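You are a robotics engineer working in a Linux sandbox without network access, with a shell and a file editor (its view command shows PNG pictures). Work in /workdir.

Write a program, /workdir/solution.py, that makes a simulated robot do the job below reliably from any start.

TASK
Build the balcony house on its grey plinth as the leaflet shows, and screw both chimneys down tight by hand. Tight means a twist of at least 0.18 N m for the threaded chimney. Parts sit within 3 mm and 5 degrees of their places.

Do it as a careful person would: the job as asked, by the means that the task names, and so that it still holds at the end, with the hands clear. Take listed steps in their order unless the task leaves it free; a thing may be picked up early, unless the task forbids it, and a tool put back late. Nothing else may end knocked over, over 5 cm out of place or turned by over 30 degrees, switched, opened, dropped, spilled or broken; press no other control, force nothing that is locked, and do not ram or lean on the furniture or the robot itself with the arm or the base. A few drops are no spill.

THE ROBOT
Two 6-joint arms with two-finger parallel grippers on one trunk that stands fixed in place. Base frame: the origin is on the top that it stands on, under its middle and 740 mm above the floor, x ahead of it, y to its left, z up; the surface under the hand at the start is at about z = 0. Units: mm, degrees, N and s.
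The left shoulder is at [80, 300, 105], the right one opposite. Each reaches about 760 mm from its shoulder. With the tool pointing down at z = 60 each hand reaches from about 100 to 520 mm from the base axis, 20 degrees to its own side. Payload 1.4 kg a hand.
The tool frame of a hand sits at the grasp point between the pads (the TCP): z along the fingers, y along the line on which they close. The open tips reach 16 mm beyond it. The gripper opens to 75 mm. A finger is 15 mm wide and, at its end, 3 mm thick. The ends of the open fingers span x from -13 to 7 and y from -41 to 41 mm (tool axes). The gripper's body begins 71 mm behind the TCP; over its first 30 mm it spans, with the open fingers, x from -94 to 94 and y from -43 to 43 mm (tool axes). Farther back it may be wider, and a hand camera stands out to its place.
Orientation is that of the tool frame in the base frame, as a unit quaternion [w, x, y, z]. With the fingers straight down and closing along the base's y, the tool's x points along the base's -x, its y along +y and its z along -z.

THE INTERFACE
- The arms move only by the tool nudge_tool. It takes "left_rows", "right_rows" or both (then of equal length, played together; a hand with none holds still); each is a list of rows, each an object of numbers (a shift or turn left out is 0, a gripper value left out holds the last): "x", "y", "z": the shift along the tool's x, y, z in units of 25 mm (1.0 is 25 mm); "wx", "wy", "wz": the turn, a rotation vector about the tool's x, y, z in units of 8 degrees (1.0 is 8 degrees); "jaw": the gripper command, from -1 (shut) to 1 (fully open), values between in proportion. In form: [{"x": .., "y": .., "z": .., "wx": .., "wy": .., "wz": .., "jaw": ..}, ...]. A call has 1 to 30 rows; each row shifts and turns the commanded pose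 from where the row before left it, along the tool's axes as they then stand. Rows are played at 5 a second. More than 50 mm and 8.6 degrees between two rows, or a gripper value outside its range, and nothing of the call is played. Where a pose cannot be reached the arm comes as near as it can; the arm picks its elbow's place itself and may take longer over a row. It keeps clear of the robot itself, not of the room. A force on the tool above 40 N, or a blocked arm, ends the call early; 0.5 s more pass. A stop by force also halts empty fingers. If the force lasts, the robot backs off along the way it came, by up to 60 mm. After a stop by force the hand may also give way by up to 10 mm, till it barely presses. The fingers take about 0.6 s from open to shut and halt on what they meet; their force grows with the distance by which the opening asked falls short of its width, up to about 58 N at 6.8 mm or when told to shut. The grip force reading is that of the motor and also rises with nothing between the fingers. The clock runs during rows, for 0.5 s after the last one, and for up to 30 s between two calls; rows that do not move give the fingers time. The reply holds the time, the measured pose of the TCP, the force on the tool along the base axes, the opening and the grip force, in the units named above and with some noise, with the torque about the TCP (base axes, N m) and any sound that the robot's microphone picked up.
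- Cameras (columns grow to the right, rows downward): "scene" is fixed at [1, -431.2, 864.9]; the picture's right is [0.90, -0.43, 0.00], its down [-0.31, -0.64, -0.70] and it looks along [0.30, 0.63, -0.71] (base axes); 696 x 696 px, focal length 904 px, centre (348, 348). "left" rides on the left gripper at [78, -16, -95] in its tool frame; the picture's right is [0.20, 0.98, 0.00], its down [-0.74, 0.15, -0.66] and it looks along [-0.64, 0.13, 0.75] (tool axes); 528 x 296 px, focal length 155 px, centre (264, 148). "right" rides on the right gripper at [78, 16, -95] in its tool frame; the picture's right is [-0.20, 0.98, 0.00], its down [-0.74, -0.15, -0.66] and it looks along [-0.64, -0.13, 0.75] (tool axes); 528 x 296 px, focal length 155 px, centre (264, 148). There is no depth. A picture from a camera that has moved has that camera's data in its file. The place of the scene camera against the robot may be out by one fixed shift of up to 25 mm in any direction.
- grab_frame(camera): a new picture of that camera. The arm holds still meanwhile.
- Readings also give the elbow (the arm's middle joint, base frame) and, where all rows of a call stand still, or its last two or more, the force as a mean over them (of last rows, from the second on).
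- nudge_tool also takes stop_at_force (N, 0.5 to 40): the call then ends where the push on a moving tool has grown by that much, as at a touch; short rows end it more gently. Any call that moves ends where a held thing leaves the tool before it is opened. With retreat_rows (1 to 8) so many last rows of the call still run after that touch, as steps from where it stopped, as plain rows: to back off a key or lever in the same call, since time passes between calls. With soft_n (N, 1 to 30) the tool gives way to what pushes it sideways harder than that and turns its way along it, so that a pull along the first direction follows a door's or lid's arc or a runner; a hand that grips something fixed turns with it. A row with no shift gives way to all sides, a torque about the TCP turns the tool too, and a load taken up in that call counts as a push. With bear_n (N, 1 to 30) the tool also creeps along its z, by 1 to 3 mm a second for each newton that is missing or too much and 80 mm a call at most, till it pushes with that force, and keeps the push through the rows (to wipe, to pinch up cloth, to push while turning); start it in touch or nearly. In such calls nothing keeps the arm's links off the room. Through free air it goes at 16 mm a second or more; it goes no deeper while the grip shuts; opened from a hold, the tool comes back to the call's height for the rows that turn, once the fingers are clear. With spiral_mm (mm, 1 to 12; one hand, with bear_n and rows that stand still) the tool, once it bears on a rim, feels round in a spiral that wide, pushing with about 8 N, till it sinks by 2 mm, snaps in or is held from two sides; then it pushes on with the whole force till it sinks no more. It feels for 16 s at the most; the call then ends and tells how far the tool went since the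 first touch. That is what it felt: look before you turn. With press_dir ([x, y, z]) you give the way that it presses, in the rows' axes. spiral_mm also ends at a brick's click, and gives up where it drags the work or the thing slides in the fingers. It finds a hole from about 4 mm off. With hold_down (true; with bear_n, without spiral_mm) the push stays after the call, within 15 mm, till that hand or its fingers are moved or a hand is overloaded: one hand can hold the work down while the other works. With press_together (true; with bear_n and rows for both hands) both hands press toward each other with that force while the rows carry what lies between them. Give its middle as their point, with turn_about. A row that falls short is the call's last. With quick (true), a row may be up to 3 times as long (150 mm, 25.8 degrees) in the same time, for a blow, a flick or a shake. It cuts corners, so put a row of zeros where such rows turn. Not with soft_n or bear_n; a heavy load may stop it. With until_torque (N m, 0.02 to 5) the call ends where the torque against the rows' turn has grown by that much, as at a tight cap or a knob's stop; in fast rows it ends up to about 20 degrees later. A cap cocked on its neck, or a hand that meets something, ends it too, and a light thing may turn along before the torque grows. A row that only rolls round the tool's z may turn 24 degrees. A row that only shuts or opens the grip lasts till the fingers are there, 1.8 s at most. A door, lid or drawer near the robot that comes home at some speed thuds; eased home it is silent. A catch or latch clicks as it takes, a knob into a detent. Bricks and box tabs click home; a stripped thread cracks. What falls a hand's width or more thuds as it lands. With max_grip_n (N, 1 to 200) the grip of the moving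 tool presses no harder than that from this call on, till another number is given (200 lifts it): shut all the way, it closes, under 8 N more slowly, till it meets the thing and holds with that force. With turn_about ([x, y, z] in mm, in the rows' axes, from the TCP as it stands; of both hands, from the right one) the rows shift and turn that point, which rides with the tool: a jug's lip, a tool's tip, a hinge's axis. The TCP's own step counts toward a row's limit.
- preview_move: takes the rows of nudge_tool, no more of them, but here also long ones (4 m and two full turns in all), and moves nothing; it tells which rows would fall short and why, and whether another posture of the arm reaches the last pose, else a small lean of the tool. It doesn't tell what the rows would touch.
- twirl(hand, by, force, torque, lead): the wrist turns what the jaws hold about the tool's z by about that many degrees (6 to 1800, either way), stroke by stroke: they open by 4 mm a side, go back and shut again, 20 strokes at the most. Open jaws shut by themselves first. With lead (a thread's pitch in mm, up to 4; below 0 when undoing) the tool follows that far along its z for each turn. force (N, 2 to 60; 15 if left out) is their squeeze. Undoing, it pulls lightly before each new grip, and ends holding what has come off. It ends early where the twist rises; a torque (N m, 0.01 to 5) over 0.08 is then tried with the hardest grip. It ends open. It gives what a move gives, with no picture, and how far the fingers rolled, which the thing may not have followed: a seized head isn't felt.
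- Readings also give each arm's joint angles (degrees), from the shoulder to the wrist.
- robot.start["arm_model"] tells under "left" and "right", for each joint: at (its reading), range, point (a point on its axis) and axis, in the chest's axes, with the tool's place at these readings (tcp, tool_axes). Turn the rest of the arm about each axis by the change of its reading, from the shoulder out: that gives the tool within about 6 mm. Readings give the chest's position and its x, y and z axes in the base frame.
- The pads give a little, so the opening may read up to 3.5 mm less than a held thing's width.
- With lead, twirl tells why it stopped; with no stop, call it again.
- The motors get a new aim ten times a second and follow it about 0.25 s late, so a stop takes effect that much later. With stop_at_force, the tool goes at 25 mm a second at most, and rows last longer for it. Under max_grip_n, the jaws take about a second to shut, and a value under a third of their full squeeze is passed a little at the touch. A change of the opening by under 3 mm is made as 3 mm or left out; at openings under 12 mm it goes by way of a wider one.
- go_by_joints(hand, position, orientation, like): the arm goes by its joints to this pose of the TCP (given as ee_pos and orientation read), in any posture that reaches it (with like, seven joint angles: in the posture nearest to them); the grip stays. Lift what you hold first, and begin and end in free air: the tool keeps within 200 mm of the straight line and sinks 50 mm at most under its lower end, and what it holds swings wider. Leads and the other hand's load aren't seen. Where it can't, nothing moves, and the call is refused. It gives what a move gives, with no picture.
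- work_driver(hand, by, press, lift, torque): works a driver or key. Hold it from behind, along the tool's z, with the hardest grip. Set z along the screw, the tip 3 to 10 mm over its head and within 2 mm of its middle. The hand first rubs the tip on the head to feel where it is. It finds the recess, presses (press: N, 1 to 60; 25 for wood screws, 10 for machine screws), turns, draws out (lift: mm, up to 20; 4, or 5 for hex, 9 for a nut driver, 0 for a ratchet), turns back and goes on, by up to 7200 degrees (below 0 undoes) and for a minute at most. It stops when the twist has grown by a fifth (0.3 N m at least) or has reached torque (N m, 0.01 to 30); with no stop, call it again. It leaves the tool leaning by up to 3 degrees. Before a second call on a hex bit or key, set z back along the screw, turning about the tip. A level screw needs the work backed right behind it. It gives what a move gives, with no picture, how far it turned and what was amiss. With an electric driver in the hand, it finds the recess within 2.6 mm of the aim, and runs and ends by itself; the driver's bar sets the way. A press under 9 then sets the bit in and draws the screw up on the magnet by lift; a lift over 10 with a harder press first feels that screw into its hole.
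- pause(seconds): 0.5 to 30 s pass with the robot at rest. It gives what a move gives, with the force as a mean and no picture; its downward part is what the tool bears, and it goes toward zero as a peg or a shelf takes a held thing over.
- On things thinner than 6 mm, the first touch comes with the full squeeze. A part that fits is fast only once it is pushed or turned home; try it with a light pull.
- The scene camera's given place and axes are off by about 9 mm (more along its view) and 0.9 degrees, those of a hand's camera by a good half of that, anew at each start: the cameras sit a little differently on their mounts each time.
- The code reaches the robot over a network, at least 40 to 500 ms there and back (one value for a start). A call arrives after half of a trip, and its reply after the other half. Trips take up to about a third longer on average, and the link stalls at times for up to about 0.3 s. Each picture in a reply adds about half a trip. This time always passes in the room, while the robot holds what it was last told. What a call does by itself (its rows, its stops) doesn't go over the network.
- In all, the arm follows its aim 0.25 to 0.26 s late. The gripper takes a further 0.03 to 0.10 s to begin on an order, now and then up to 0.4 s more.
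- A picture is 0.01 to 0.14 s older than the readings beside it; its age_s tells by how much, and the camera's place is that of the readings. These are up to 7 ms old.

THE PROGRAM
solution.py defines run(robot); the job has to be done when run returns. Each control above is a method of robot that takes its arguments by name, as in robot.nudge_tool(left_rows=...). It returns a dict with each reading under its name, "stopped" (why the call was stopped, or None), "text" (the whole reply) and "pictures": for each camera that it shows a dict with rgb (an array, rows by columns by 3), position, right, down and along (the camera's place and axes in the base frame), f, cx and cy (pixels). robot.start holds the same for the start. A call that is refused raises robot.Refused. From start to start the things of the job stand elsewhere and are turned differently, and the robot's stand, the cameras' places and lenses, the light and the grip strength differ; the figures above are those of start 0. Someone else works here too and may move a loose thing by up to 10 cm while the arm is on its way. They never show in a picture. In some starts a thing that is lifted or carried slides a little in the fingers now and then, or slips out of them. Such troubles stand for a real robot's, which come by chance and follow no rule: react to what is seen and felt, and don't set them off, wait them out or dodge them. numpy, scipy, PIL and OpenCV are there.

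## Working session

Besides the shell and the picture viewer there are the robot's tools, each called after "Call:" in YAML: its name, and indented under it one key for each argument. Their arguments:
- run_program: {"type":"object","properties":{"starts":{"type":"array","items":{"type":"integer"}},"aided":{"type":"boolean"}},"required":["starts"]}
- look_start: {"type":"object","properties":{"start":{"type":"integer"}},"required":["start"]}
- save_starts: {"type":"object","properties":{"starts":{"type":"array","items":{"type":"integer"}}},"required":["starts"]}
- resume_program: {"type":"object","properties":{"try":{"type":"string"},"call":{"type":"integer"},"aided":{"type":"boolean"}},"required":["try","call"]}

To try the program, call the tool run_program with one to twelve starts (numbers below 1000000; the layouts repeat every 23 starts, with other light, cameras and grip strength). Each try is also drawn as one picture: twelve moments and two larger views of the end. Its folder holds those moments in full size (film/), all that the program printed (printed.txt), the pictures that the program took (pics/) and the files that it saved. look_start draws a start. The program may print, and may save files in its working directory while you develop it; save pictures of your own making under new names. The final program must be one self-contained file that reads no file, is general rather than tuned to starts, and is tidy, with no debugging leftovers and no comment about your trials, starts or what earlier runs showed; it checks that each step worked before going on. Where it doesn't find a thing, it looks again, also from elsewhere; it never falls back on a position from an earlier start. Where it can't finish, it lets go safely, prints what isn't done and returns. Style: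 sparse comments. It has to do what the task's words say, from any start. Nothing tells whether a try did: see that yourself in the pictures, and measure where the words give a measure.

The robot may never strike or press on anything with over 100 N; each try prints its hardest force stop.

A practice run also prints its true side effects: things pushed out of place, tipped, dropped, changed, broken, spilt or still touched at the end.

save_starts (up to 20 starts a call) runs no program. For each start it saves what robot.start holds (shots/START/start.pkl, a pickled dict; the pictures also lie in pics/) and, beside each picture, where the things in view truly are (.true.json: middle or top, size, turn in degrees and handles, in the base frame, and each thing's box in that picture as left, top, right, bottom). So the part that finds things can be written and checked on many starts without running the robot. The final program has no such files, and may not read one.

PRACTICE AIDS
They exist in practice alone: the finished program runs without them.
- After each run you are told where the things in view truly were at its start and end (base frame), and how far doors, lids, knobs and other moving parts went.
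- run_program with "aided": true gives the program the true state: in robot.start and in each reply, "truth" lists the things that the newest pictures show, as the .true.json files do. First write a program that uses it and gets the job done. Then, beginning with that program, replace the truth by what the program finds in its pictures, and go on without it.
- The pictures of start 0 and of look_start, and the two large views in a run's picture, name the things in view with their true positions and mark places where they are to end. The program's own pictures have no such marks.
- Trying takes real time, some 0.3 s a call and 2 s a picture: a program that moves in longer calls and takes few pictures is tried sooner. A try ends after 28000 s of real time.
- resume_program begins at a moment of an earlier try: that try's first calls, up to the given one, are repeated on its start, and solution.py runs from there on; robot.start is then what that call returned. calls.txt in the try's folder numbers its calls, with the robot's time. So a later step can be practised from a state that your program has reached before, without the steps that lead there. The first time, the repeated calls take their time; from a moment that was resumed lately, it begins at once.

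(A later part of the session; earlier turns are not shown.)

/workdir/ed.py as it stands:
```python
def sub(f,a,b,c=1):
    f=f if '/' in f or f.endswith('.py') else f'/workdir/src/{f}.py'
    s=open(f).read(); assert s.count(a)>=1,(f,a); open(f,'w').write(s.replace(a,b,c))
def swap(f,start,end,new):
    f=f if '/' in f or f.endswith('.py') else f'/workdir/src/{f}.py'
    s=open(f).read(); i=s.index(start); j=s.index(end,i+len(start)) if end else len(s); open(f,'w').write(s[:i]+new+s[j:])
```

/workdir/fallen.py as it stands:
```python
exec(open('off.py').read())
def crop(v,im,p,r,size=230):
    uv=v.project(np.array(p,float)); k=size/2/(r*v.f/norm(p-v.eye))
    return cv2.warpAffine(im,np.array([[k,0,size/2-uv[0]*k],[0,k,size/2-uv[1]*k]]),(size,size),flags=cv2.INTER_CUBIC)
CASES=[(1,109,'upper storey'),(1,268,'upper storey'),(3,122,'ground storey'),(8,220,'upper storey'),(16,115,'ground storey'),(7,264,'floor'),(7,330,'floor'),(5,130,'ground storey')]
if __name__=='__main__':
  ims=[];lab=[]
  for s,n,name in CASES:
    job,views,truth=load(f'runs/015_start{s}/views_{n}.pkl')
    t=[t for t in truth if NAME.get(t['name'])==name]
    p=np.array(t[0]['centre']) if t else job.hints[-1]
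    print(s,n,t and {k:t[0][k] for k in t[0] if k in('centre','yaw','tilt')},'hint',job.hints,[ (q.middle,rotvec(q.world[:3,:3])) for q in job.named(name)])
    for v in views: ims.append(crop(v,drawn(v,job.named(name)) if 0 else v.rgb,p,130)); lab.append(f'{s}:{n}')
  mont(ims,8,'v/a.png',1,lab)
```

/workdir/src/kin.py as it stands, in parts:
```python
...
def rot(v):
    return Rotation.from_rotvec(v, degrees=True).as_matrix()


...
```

```bash
cd /workdir; python - <<'E'
from ed import *
sub('kin','''    return Rotation.from_rotvec(v, degrees=True).as_matrix()''','''    return Rotation.from_rotvec(v.reshape(-1, 3), degrees=True).as_matrix().reshape(v.shape + (3,))''')
E
timeout 550 python t_loc.py 2>&1 | sed 's/array//g' | tr -s ' '
```

```text
 [0.42 0.42 0.41 0.38] [(0.15, ([ 107., -774., 21.])), (0.12, ([ 95., -768., 17.])), (0.15, ([ 107., -774., 22.]))]
1 109 upper storey upper storey 2.8s merit 0.15 [-22.38 -5.08 -1.31] 81 90 None
 [0.47 0.42 0.38 0.36] [(0.13, ([433., 606., 102.])), (0.16, ([514., 379., 17.])), (0.14, ([446., 646., 64.]))]
1 268 upper storey ground storey 2.1s merit 0.16 NONE 154 [] None
 [0.79 0.77 0.75 0.73] [(0.74, ([272., 216., 70.]))]
3 122 ground storey ground storey 3.4s merit 0.74 [-7.36 -2.14 0.16] 90 90 0.0
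 [0.31 0.31 0.3 0.28] [(0.18, ([268., 248., 41.])), (0.15, ([270., 249., 44.])), (0.12, ([269., 215., 66.]))]
3 130 ground storey ground storey 3.5s merit 0.18 [ 17.46 136.87 12.54] 91 88 None
 [0.84 0.8 0.73 0.73] [(0.7, ([453., 421., 27.])), (0.7, ([453., 421., 27.])), (0.7, ([453., 421., 27.]))]
8 220 upper storey upper storey 4.6s merit 0.70 [-7.38 1.87 -0.7 ] 83 83 None
 [0.78 0.74 0.69 0.67] [(0.68, ([452., 420., 28.])), (0.67, ([452., 420., 28.])), (0.69, ([453., 420., 28.]))]
8 229 upper storey upper storey 4.7s merit 0.69 [-7.49 1.46 -0.28] 83 83 None
 [0.79 0.73 0.7 0.66] [(0.67, ([452., 420., 28.])), (0.64, ([452., 421., 28.])), (0.45, ([453., 421., 27.]))]
8 277 upper storey upper storey 5.1s merit 0.67 [-8.16 1.44 0.49] 83 83 None
 [0.89 0.83 0.81 0.79] [(0.77, ([333., 208., 23.]))]
16 115 ground storey ground storey 1.5s merit 0.77 [-1.01 -1.31 0.38] 91 90 0.0
 [0.74 0.71 0.66 0.63] [(0.41, ([333., 208., 24.])), (0.44, ([333., 207., 25.])), (0.43, ([334., 207., 25.]))]
16 175 ground storey ground storey 2.8s merit 0.44 [-1.34 -1.83 1.86] 92 90 None
 [1.13 1.07 0.99 0.92] [(0.57, ([ 336., -638., 27.])), (0.45, ([ 330., -636., 34.])), (0.46, ([ 337., -641., 32.]))]
7 264 floor floor 2.2s merit 0.57 [-3.06 -0.23 -1.9 ] 27 26 None
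 [0.86 0.85 0.83 0.75] [(0.63, ([ 337., -657., 21.])), (0.61, ([ 337., -658., 21.])), (0.49, ([ 336., -658., 16.]))]
7 330 floor floor 1.6s merit 0.63 [-1.89 1.85 3.3 ] 4 6 None
 [0.75 0.7 0.61 0.5 ] [(0.82, ([283., 39., 23.])), (0.46, ([284., 41., 20.])), (0.28, ([287., 41., 23.]))]
5 130 ground storey ground storey 4.2s merit 0.82 [-5.32 -0.79 0.28] 90 90 0.0
 [0.55 0.55 0.54 0.54] [(0.66, ([296., 129., 11.]))]
5 130 chimney chimney 1.2s merit 0.66 [-7.15 0.85 0.08] 103 85 None
 [0.24 0.23 0.21 0.2 ] [(0.28, ([ 553., -353., 12.])), (0.33, ([ 554., -364., 13.])), (0.21, ([ 548., -170., 21.]))]
19 838 chimney chimney 1.0s merit 0.33 [ 61.19 -97.63 1.71] 90 85 None
 [0.35 0.34 0.34 0.31] [(0.44, ([514., 48., 5.])), (0.42, ([505., 43., 14.])), (0.47, ([502., 41., 18.]))]
21 760 chimney chimney 1.1s merit 0.47 [-3.53 -4.91 2.84] 49 180 None
 [0.14 0.14 0.14 0.14] [(0.2, ([ 83., 396., 16.])), (0.21, ([ 83., 396., 19.]))]
5 515 baluster baluster 1.1s merit 0.21 [ 23.89 413.23 13.28] 171 90 None
```

View /workdir/v/a.png

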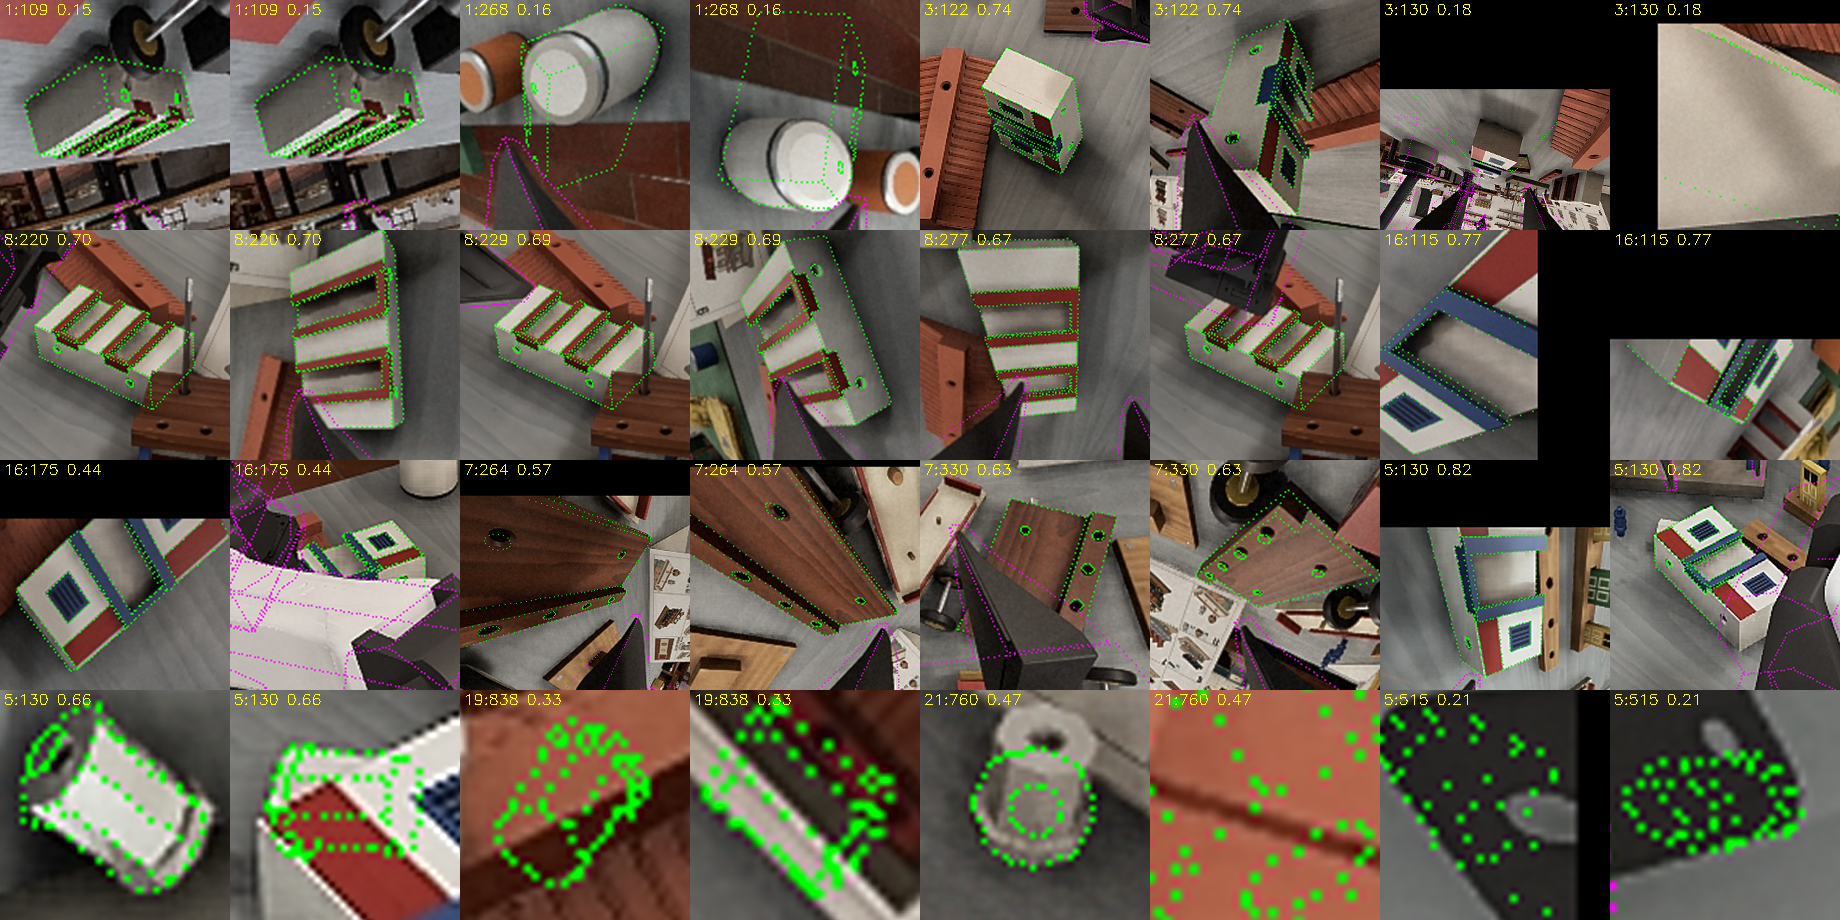

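```bash
cd /workdir && ls && wc -l src/*.py
```

```text
__pycache__
an2.py
an5.py
an8.py
build.py
col.npz
data6.py
dev.py
dry.py
ed.py
exp1.py
fallen.py
fing.pkl
fr.pkl
lastpics.py
lay.py
off.py
old
par.json
pics
probe4.py
probe5.py
probe6.py
probe7.py
probe8.py
probelib.py
resume.txt
runs
shots
slips.py
solution.py
src
start0
t1.py
t2.py
t3.py
t4.py
t5.py
t_find.py
t_loc.py
t_search.py
t_site.py
v
vw.py
   135 src/arm.py
   328 src/find.py
   442 src/job.py
   155 src/kin.py
    81 src/parts.py
   389 src/plan.py
   293 src/see.py
   125 src/solid.py
   240 src/watch.py
  2188 total
Screwing (run 014): pitch 1 mm, ~1470 deg to seat, then torque_z reading rises 0.0064 Nm/deg (running 0.04+-0.025, sticking noise 0.07); house turns at 0.45; no crack at 0.46. 90 deg strokes at lean 42 feasible (+-60). Sim ~1.9 s real per sim s with whole house.
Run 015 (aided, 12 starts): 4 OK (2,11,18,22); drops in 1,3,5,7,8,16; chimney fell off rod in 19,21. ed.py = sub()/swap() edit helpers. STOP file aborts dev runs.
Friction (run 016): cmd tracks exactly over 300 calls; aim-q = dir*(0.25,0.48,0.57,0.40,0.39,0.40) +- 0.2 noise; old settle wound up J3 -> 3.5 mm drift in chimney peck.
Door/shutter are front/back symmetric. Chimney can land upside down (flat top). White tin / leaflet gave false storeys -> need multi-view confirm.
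```

```bash
cd /workdir && cat src/kin.py src/solid.py src/parts.py
```

```text
import collections
import contextlib
import functools
import itertools
import math

import cv2
import numpy as np
from scipy.spatial.transform import Rotation

# ---------------------------------------------------------------- poses and arm kinematics

SIDE = {"left": 1.0, "right": -1.0}
BOTH = (-1, 1)
UP = np.array([0.0, 0.0, 1.0])
LOW = np.array([-148.0, -88.0, 2.0, -88.0, 2.0, -118.0])
HIGH = np.array([173.0, 118.0, 175.0, 88.0, 178.0, 118.0])
UPPER, FORE, FORE_BEND, WRIST = 264.0, 252.24, 13.76, 74.05
HAND = np.array([44.0, 0.0, 166.3])
RANDOM = np.random.default_rng(1)


def norm(v):
    return np.sqrt(np.square(v).sum(-1))


def unit(v):
    return np.asarray(v, float) / (norm(v)[..., None] + 1e-12)


def wrap(a, period=360.0):
    return (a + period / 2) % period - period / 2


def heading(v):
    return np.degrees(np.arctan2(v[..., 1], v[..., 0]))


def rot(v):
    return Rotation.from_rotvec(v.reshape(-1, 3), degrees=True).as_matrix().reshape(v.shape + (3,))


def rotvec(R):
    return Rotation.from_matrix(R).as_rotvec(degrees=True)


def turn(axis, degrees):
    a = np.radians(degrees)
    i, j = (axis + 1) % 3, (axis + 2) % 3
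    T = np.zeros(np.shape(a) + (4, 4))
    T[..., axis, axis] = T[..., 3, 3] = 1
    T[..., i, i] = T[..., j, j] = np.cos(a)
    T[..., j, i], T[..., i, j] = np.sin(a), -np.sin(a)
    return T


rx, ry, rz = (functools.partial(turn, axis) for axis in range(3))


def shift(p):
    T = np.zeros(np.shape(p)[:-1] + (4, 4)) + np.eye(4)
    T[..., :3, 3] = p
    return T


def raised(T, height):
    return shift(np.multiply.outer(height, UP)) @ T


def inv(T):
    out = np.zeros_like(T)
    out[..., :3, :3] = np.swapaxes(T[..., :3, :3], -1, -2)
    out[..., :3, 3:] = -out[..., :3, :3] @ T[..., :3, 3:]
    out[..., 3, 3] = 1
    return out


def apply(T, P):
    return np.asarray(P, float) @ T[:3, :3].T + T[:3, 3]


def apply_all(T, P):
    return P @ np.swapaxes(T[..., :3, :3], -1, -2) + T[..., None, :3, 3]


def twist(T):
    return np.concatenate([T[..., :3, 3], rotvec(T[..., :3, :3])], -1)


def untwist(x):
    T = shift(x[..., :3])
    T[..., :3, :3] = rot(x[..., 3:])
    return T


def apart(A, B):
    """Distance and angle between poses."""
    x = twist(inv(A) @ B)
    return norm(x[..., :3]), norm(x[..., 3:])


def straight(A, B, step):
    distance, angle = apart(A, B)
    share = np.linspace(0, 1, int(max(distance / step, angle / min(step, 7))) + 2)
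    return A @ untwist(share[:, None] * twist(inv(A) @ B))


def foot(hand):
    return np.array([60.0, 300 * SIDE[hand], 0.0])


def frames(hand, q):
    """The frames behind the six joints, and the tool's."""
    s, q = SIDE[hand], np.moveaxis(q, -1, 0)
    A = shift(foot(hand) + 105 * UP) @ rz(-s * q[0])
    B = A @ shift((20, 0, 0)) @ ry(q[1])
    C = B @ shift(UPPER * UP) @ ry(q[2] - FORE_BEND)
    D = C @ shift(FORE * UP) @ ry(q[3] + FORE_BEND)
    E = D @ shift(WRIST * UP) @ rx(-s * (q[4] - 90))
    F = E @ rz(-s * q[5])
    return A, B, C, D, E, F, F @ shift(HAND)


def fk(hand, q):
    return frames(hand, q)[-1]


def ik(hand, T):
    """Joint angles for tool poses; where one is out of reach the elbow comes out straight."""
    s = SIDE[hand]
    w = T[..., :3, 3] - T[..., :3, :3] @ HAND - foot(hand) - 105 * UP
    R = rz(-heading(w)) @ T
    pitch = np.arctan2(R[..., 0, 2], R[..., 2, 2]) % (2 * np.pi)
    swing = -np.degrees(np.arcsin(R[..., 1, 2].clip(-1, 1)))
    roll = heading((rx(-swing) @ ry(-np.degrees(pitch)) @ R)[..., 0])
    r = norm(w[..., :2]) - 20 - WRIST * np.sin(pitch)
    z = w[..., 2] - WRIST * np.cos(pitch)
    bend = np.arccos(((r * r + z * z - UPPER ** 2 - FORE ** 2) / (2 * UPPER * FORE)).clip(-1, 1))
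    q1 = np.degrees(np.arctan2(r, z) - np.arctan2(FORE * np.sin(bend), UPPER + FORE * np.cos(bend)))
    q2 = np.degrees(bend) + FORE_BEND
    return np.stack([-s * heading(w), q1, q2, np.degrees(pitch) - q1 - q2, 90 - s * swing, -s * roll], -1)


def gravity_moments(hand, q):
    """The moments of the arm's weight about its joints, in N m."""
    _, B, C, D, E, F, _ = frames(hand, q)
    b, c, d, e = (X[..., :3, 3] for X in (B, C, D, E))
    f = e + 70 * F[..., :3, 2]
    masses = [(1.5, (b + c) / 2), (1.0, (c + d) / 2), (0.85, (d + 3 * e) / 4), (0.7, f)]
    moments = np.zeros(np.shape(q))
    for k, pivot in enumerate((b, c, d, e)):
        axis = B[..., :3, 1] if k < 3 else -SIDE[hand] * D[..., :3, 0]
        lever = sum(m * (p - pivot) for m, p in masses[k:]) * 0.00981
        moments[..., k + 1] = lever[..., 0] * axis[..., 1] - lever[..., 1] * axis[..., 0]
    return moments
from kin import *

# ---------------------------------------------------------------- solids

(NOTHING, WHITE, STONE, STEEL, BLUE, RED, BROWN, CLAY, GREEN, YELLOW, WOOD, DARK, PAPER,
 ROBOT) = range(14)


def box(paint, x0, x1, y0, y1, z0, z1):
    ring = np.array([[x0, y0, z0], [x1, y0, z0], [x1, y1, z0], [x0, y1, z0]], float)
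    return paint, ring, ring + (0, 0, z1 - z0), "sharp"


def drum(paint, x, y, z0, z1, r0, r1=None, sides=16):
    a = (np.arange(sides) + 0.5) * 2 * np.pi / sides
    swell = 1 / math.cos(math.pi / sides) if sides <= 8 else 1.007
    ring = np.c_[np.cos(a), np.sin(a), 0 * a] * swell
    top = ring * (r1 or r0) + (x, y, z1)
    return paint, ring * r0 + (x, y, z0), top, "sharp" if sides <= 8 else "round"


def hole(x, y, z, r):
    out = 1 if z else -1
    return drum(DARK, x, y, z - 0.1 * out, z + 0.02 * out, r)[:3] + ("flat",)


def patch(paint, x0, x1, y, z0, z1):
    ring = np.array([[x0, y, z0], [x1, y, z0], [x1, y, z1], [x0, y, z1]], float)
    out = np.array([0, np.sign(y), 0])
    return paint, ring - 0.1 * out, ring + 0.02 * out, "flat"


def beam(paint, x0, x1, section):
    ring = np.array([[x0, y, z] for y, z in section], float)
    return paint, ring, ring + (x1 - x0, 0, 0), "sharp"


def limb(a, b, r):
    a, b = np.array(a, float), np.array(b, float)
    axes = np.linalg.svd([b - a])[2]
    ring = drum(ROBOT, 0, 0, 0, 0, r, sides=8)[1][:, :2] @ axes[1:]
    cap = unit(b - a) * 0.8 * r
    return ROBOT, ring + a - cap, ring + b + cap, "sharp"


class Shape:
    """A union of convex solids, each spanned by two rings of corners."""

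    def __init__(self, solids):
        self.paint = np.array([s[0] for s in solids])
        self.planes = np.zeros((len(solids), max(len(s[1]) for s in solids) + 2, 4))
        self.planes[..., 3] = 1
        self.corners = np.concatenate([np.r_[s[1], s[2]] for s in solids])
        self.low = np.array([np.r_[s[1], s[2]].min(0) for s in solids])
        self.high = np.array([np.r_[s[1], s[2]].max(0) for s in solids])
        self.middle = (self.low.min(0) + self.high.max(0)) / 2
        self.radius = norm(self.corners - self.middle).max()
        edges = []
        for k, (_, A, B, style) in enumerate(solids):
            n, centre = len(A), (A.mean(0) + B.mean(0)) / 2
            A2, B2 = np.roll(A, -1, 0), np.roll(B, -1, 0)
            normal = np.r_[np.cross(B2 - A, B - A2),
                           [np.cross(A, A2).sum(0), np.cross(B, B2).sum(0)]]
            on = np.r_[(A + A2 + B + B2) / 4, [A.mean(0), B.mean(0)]]
            normal = unit(normal * np.sign((normal * (on - centre)).sum(1))[:, None])
            self.planes[k, :n + 2] = np.c_[normal, (normal * on).sum(1)]
            for i in range(n):
                edges.append((B[i], B2[i], normal[i], normal[n + 1], False))
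                if style != "flat":
                    edges.append((A[i], A2[i], normal[i], normal[n], False))
                    edges.append((A[i], B[i], normal[i], normal[(i - 1) % n], style == "round"))
        self.a, self.b, self.n1, self.n2, self.round = (np.array(c) for c in zip(*edges))

    def cast(self, origin, rays):
        """Every hit, the nearest last: the ray's number, depth, paint and normal."""
        step = 1 / np.where(abs(rays) < 1e-9, 1e-9, rays).T[..., None]
        t0, t1 = ((corner - origin).T[:, None] * step for corner in (self.low, self.high))
        ray, solid = np.nonzero(np.maximum(t0, t1).min(0) > np.minimum(t0, t1).max(0).clip(0))
        planes = self.planes[solid, :, :3]
        rate = (planes @ rays[ray, :, None])[..., 0]
        rate[abs(rate) < 1e-9] = 1e-9
        t = (self.planes[..., 3] - self.planes[..., :3] @ origin)[solid] / rate
        enter = np.where(rate < 0, t, -np.inf)
        face, depth = enter.argmax(1), enter.max(1)
        hit = np.nonzero((depth < np.where(rate > 0, t, np.inf).min(1)) & (depth > 0))[0]
        hit = hit[np.argsort(-depth[hit])]
        return ray[hit], depth[hit], self.paint[solid[hit]], planes[hit, face[hit]]


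class Node:
    """A pose under a parent, with the spread (mm, degrees) allowed round its prior."""

    def __init__(self, T, parent=None, spread=(1,) * 6, shape=None):
        self.parent, self.shape = parent, shape
        self.put(T, spread)

    def put(self, T, spread):
        self.T, self.prior, self.spread = T, T, np.array(spread, float)

    @property
    def world(self):
        return self.T if self.parent is None else self.parent.world @ self.T

    @property
    def middle(self):
        return apply(self.world, self.shape.middle)

    def chain(self):
        return [self] + (self.parent.chain() if self.parent else [])


def cast(origin, rays, bodies):
    depth, paint = np.full(len(rays), 1e5), np.zeros(len(rays), int)
    normal, which = np.zeros((len(rays), 3)), np.full(len(rays), -1)
    for k, body in enumerate(bodies):
        W = body.world
        to = apply(W, body.shape.middle) - origin
        clear = to @ to - body.shape.radius ** 2
        near = np.nonzero(rays @ to > (math.sqrt(clear) if clear > 0 else -np.inf))[0]
        if len(near):
            i, d, p, n = body.shape.cast((origin - W[:3, 3]) @ W[:3, :3], rays[near] @ W[:3, :3])
            first = d < depth[near[i]]
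            i = near[i][first]
            depth[i], paint[i], normal[i], which[i] = d[first], p[first], n[first] @ W[:3, :3].T, k
    return depth, paint, normal, which
from solid import *

# ---------------------------------------------------------------- the kit and the robot's body

PEG_X = (-54, -18, 18, 54)


def storey(height, slots, half, frame, paint):
    solids = [box(WHITE, -70, 70, -10.5, 23.3, 0, height)]
    walls = [-70] + [x + k * half for x in slots for k in BOTH] + [70]
    solids += [box(WHITE, a, b, -20, -10.5, 0, height) for a, b in zip(walls[::2], walls[1::2])]
    for x in slots:
        solids.append(box(paint, x - half, x + half, -20, -10.5, 0, 4.7))
        solids += [box(paint, x + k * frame, x + k * (frame + 8), -23.3, -20, 0, height - 0.8)
                   for k in BOTH]
    return solids + [hole(45 * k, 0.3, z, 4.2) for k in BOTH for z in (0, height)]


def panel(paint, half, pane, sill):
    return [box(paint, -half, half, -4, 4, 0, 62.8)] + [
        patch(DARK, 1.3 * k, pane * k, y, sill, 57) for k in BOTH for y in (-4, 4)]


SOLIDS = {
    "plinth": [box(STONE, -84.7, 84.7, -59.7, 59.7, 0, 19.7)]
    + [drum(STEEL, 45 * k, 28, 19.7, 212, 2.9) for k in BOTH]
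    + [box(BLUE, 68 * k - 4.2, 68 * k + 4.2, -36.2, -27.8, 19.7, 90) for k in BOTH],
    "ground storey": storey(70, [0], 18.5, 15, BLUE)
    + [patch(RED, 23 * k, 70 * k, -20, 0, 20) for k in BOTH]
    + [patch(BLUE, 34.3 * k, 55.7 * k, -20, 30, 55) for k in BOTH],
    "door": panel(GREEN, 18, 11.8, 40.2),
    "floor": [box(BROWN, -78, 78, -27.5, 47.5, 0, 6.8), box(BROWN, -78, 78, -47.5, -27.5, 0, 17.8)]
    + [hole(45 * k, 22.5, z, 4.6) for k in BOTH for z in (0, 6.8)]
    + [hole(x, -37.5, 17.8, 4.8) for x in PEG_X],
    "upper storey": storey(72, [-30, 30], 14.5, 11, RED),
    "shutter": panel(YELLOW, 14, 8.9, 43),
    "baluster": [drum(BLUE, 0, 0, *d, sides=12) for d in (
        (0, 10, 3.8), (10, 13.5, 6.3), (13.5, 19, 4.4, 6.2), (19, 29.3, 6.2, 4.4),
        (29.3, 32, 6.3), (32, 39.4, 2.9))],
    "handrail": [box(RED, -70, 70, -8, 8, 0, 10.8)] + [hole(x, 0, z, 4) for x in PEG_X for z in (0, 10.8)],
    "roof": [beam(CLAY, -88, 88, [(-46, 0), (46, 0), (46, 5), (11, 21.5), (-11, 21.5), (-46, 5)]),
             box(CLAY, -88, 88, -11, 11, 20, 36)] + [hole(45 * k, 0, z, 4) for k in BOTH for z in (0, 36)],
    "chimney": [drum(WHITE, 0, 0, *d, sides=8) for d in (
        (0, 24, 10.1), (24, 26.8, 12.1), (26.8, 30, 12.1, 5.8))] + [hole(0, 0, 30, 5.4)],
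    "door rack": [box(WOOD, -85, 85, -15, 15, 0, 17.8)],
    "peg rack": [box(WOOD, -85, 85, -14, 14, 0, 15)]
    + [hole(x, 0, 15, 5) for x in (-63, -21, 21, 63)],
    "leaflet": [beam(PAPER, -210, 210, [(-96.5, 0), (-94, 0), (39, 264), (37, 265)]),
                box(PAPER, -210, 210, -90, 96.5, 0, 1.5)],
}
SHAPES = {name: Shape(solids) for name, solids in SOLIDS.items()}

# Sections of a finger from its tip back: z, least x, inner and outer y.
FINGER = np.array([(14.6, -4.4, 0, 2.75), (3.6, -16, 0.4, 4.8), (-11.8, -29.3, 0.95, 7.6),
                   (-51.2, -63.5, 3.4, 24.2), (-62, -100, 4.1, 26)])
FINGER_FACE = 5.8
# Capsules round the arm: frame, two ends, radius.
LIMBS = [(0, (0, 0, -85), (5, 0, -30), 45), (1, (0, -16, 0), (0, 16, 0), 40),
         (1, (0, 0, 40), (0, 0, 230), 35), (2, (0, -16, 0), (0, 16, 0), 40),
         (2, (-55, -16, 20), (-55, 16, 20), 36), (2, (-52, 0, 40), (0, 0, 250), 31),
         (3, (0, -12, 0), (0, 12, 0), 34), (3, (-70, 0, 72), (0, 0, 72), 34),
         (3, (-10, 0, 20), (-10, 0, 60), 34), (5, (0, 0, 0), (0, 0, 65), 30)]
MAST = [((-12, 0, 0), (-12, 0, 35), 66), ((-15, 0, 60), (-165, 0, 580), 36),
        ((-155, 0, 600), (-145, 0, 740), 60)]


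@functools.lru_cache(8)
def hand_shape(width, rim):
    half = width / 2
    solids = [box(ROBOT, -102, 8 + rim, -max(43, half + 26 + rim), max(43, half + 26 + rim), -130, -64 + rim)]
    for k in BOTH:
        rings = [np.array([(x - rim, a - rim, z), (FINGER_FACE + rim, a - rim, z),
                           (FINGER_FACE + rim, b + rim, z), (x - rim, b + rim, z)]) + (0, half, rim)
                 for z, x, a, b in FINGER]
        solids += [(ROBOT, a * (1, k, 1), b * (1, k, 1), "sharp") for a, b in zip(rings, rings[1:])]
    return Shape(solids)


LIMB_SHAPES = {k: Shape([limb(a, b, r + 3) for j, a, b, r in LIMBS if j == k]) for k in (0, 1, 2, 3, 5)}
LIMB_SHAPES[6] = Shape([box(ROBOT, -15, 100, -36, 36, -135, -104)])
MAST_BODY = Node(np.eye(4), shape=Shape([limb(*m) for m in MAST]))
```

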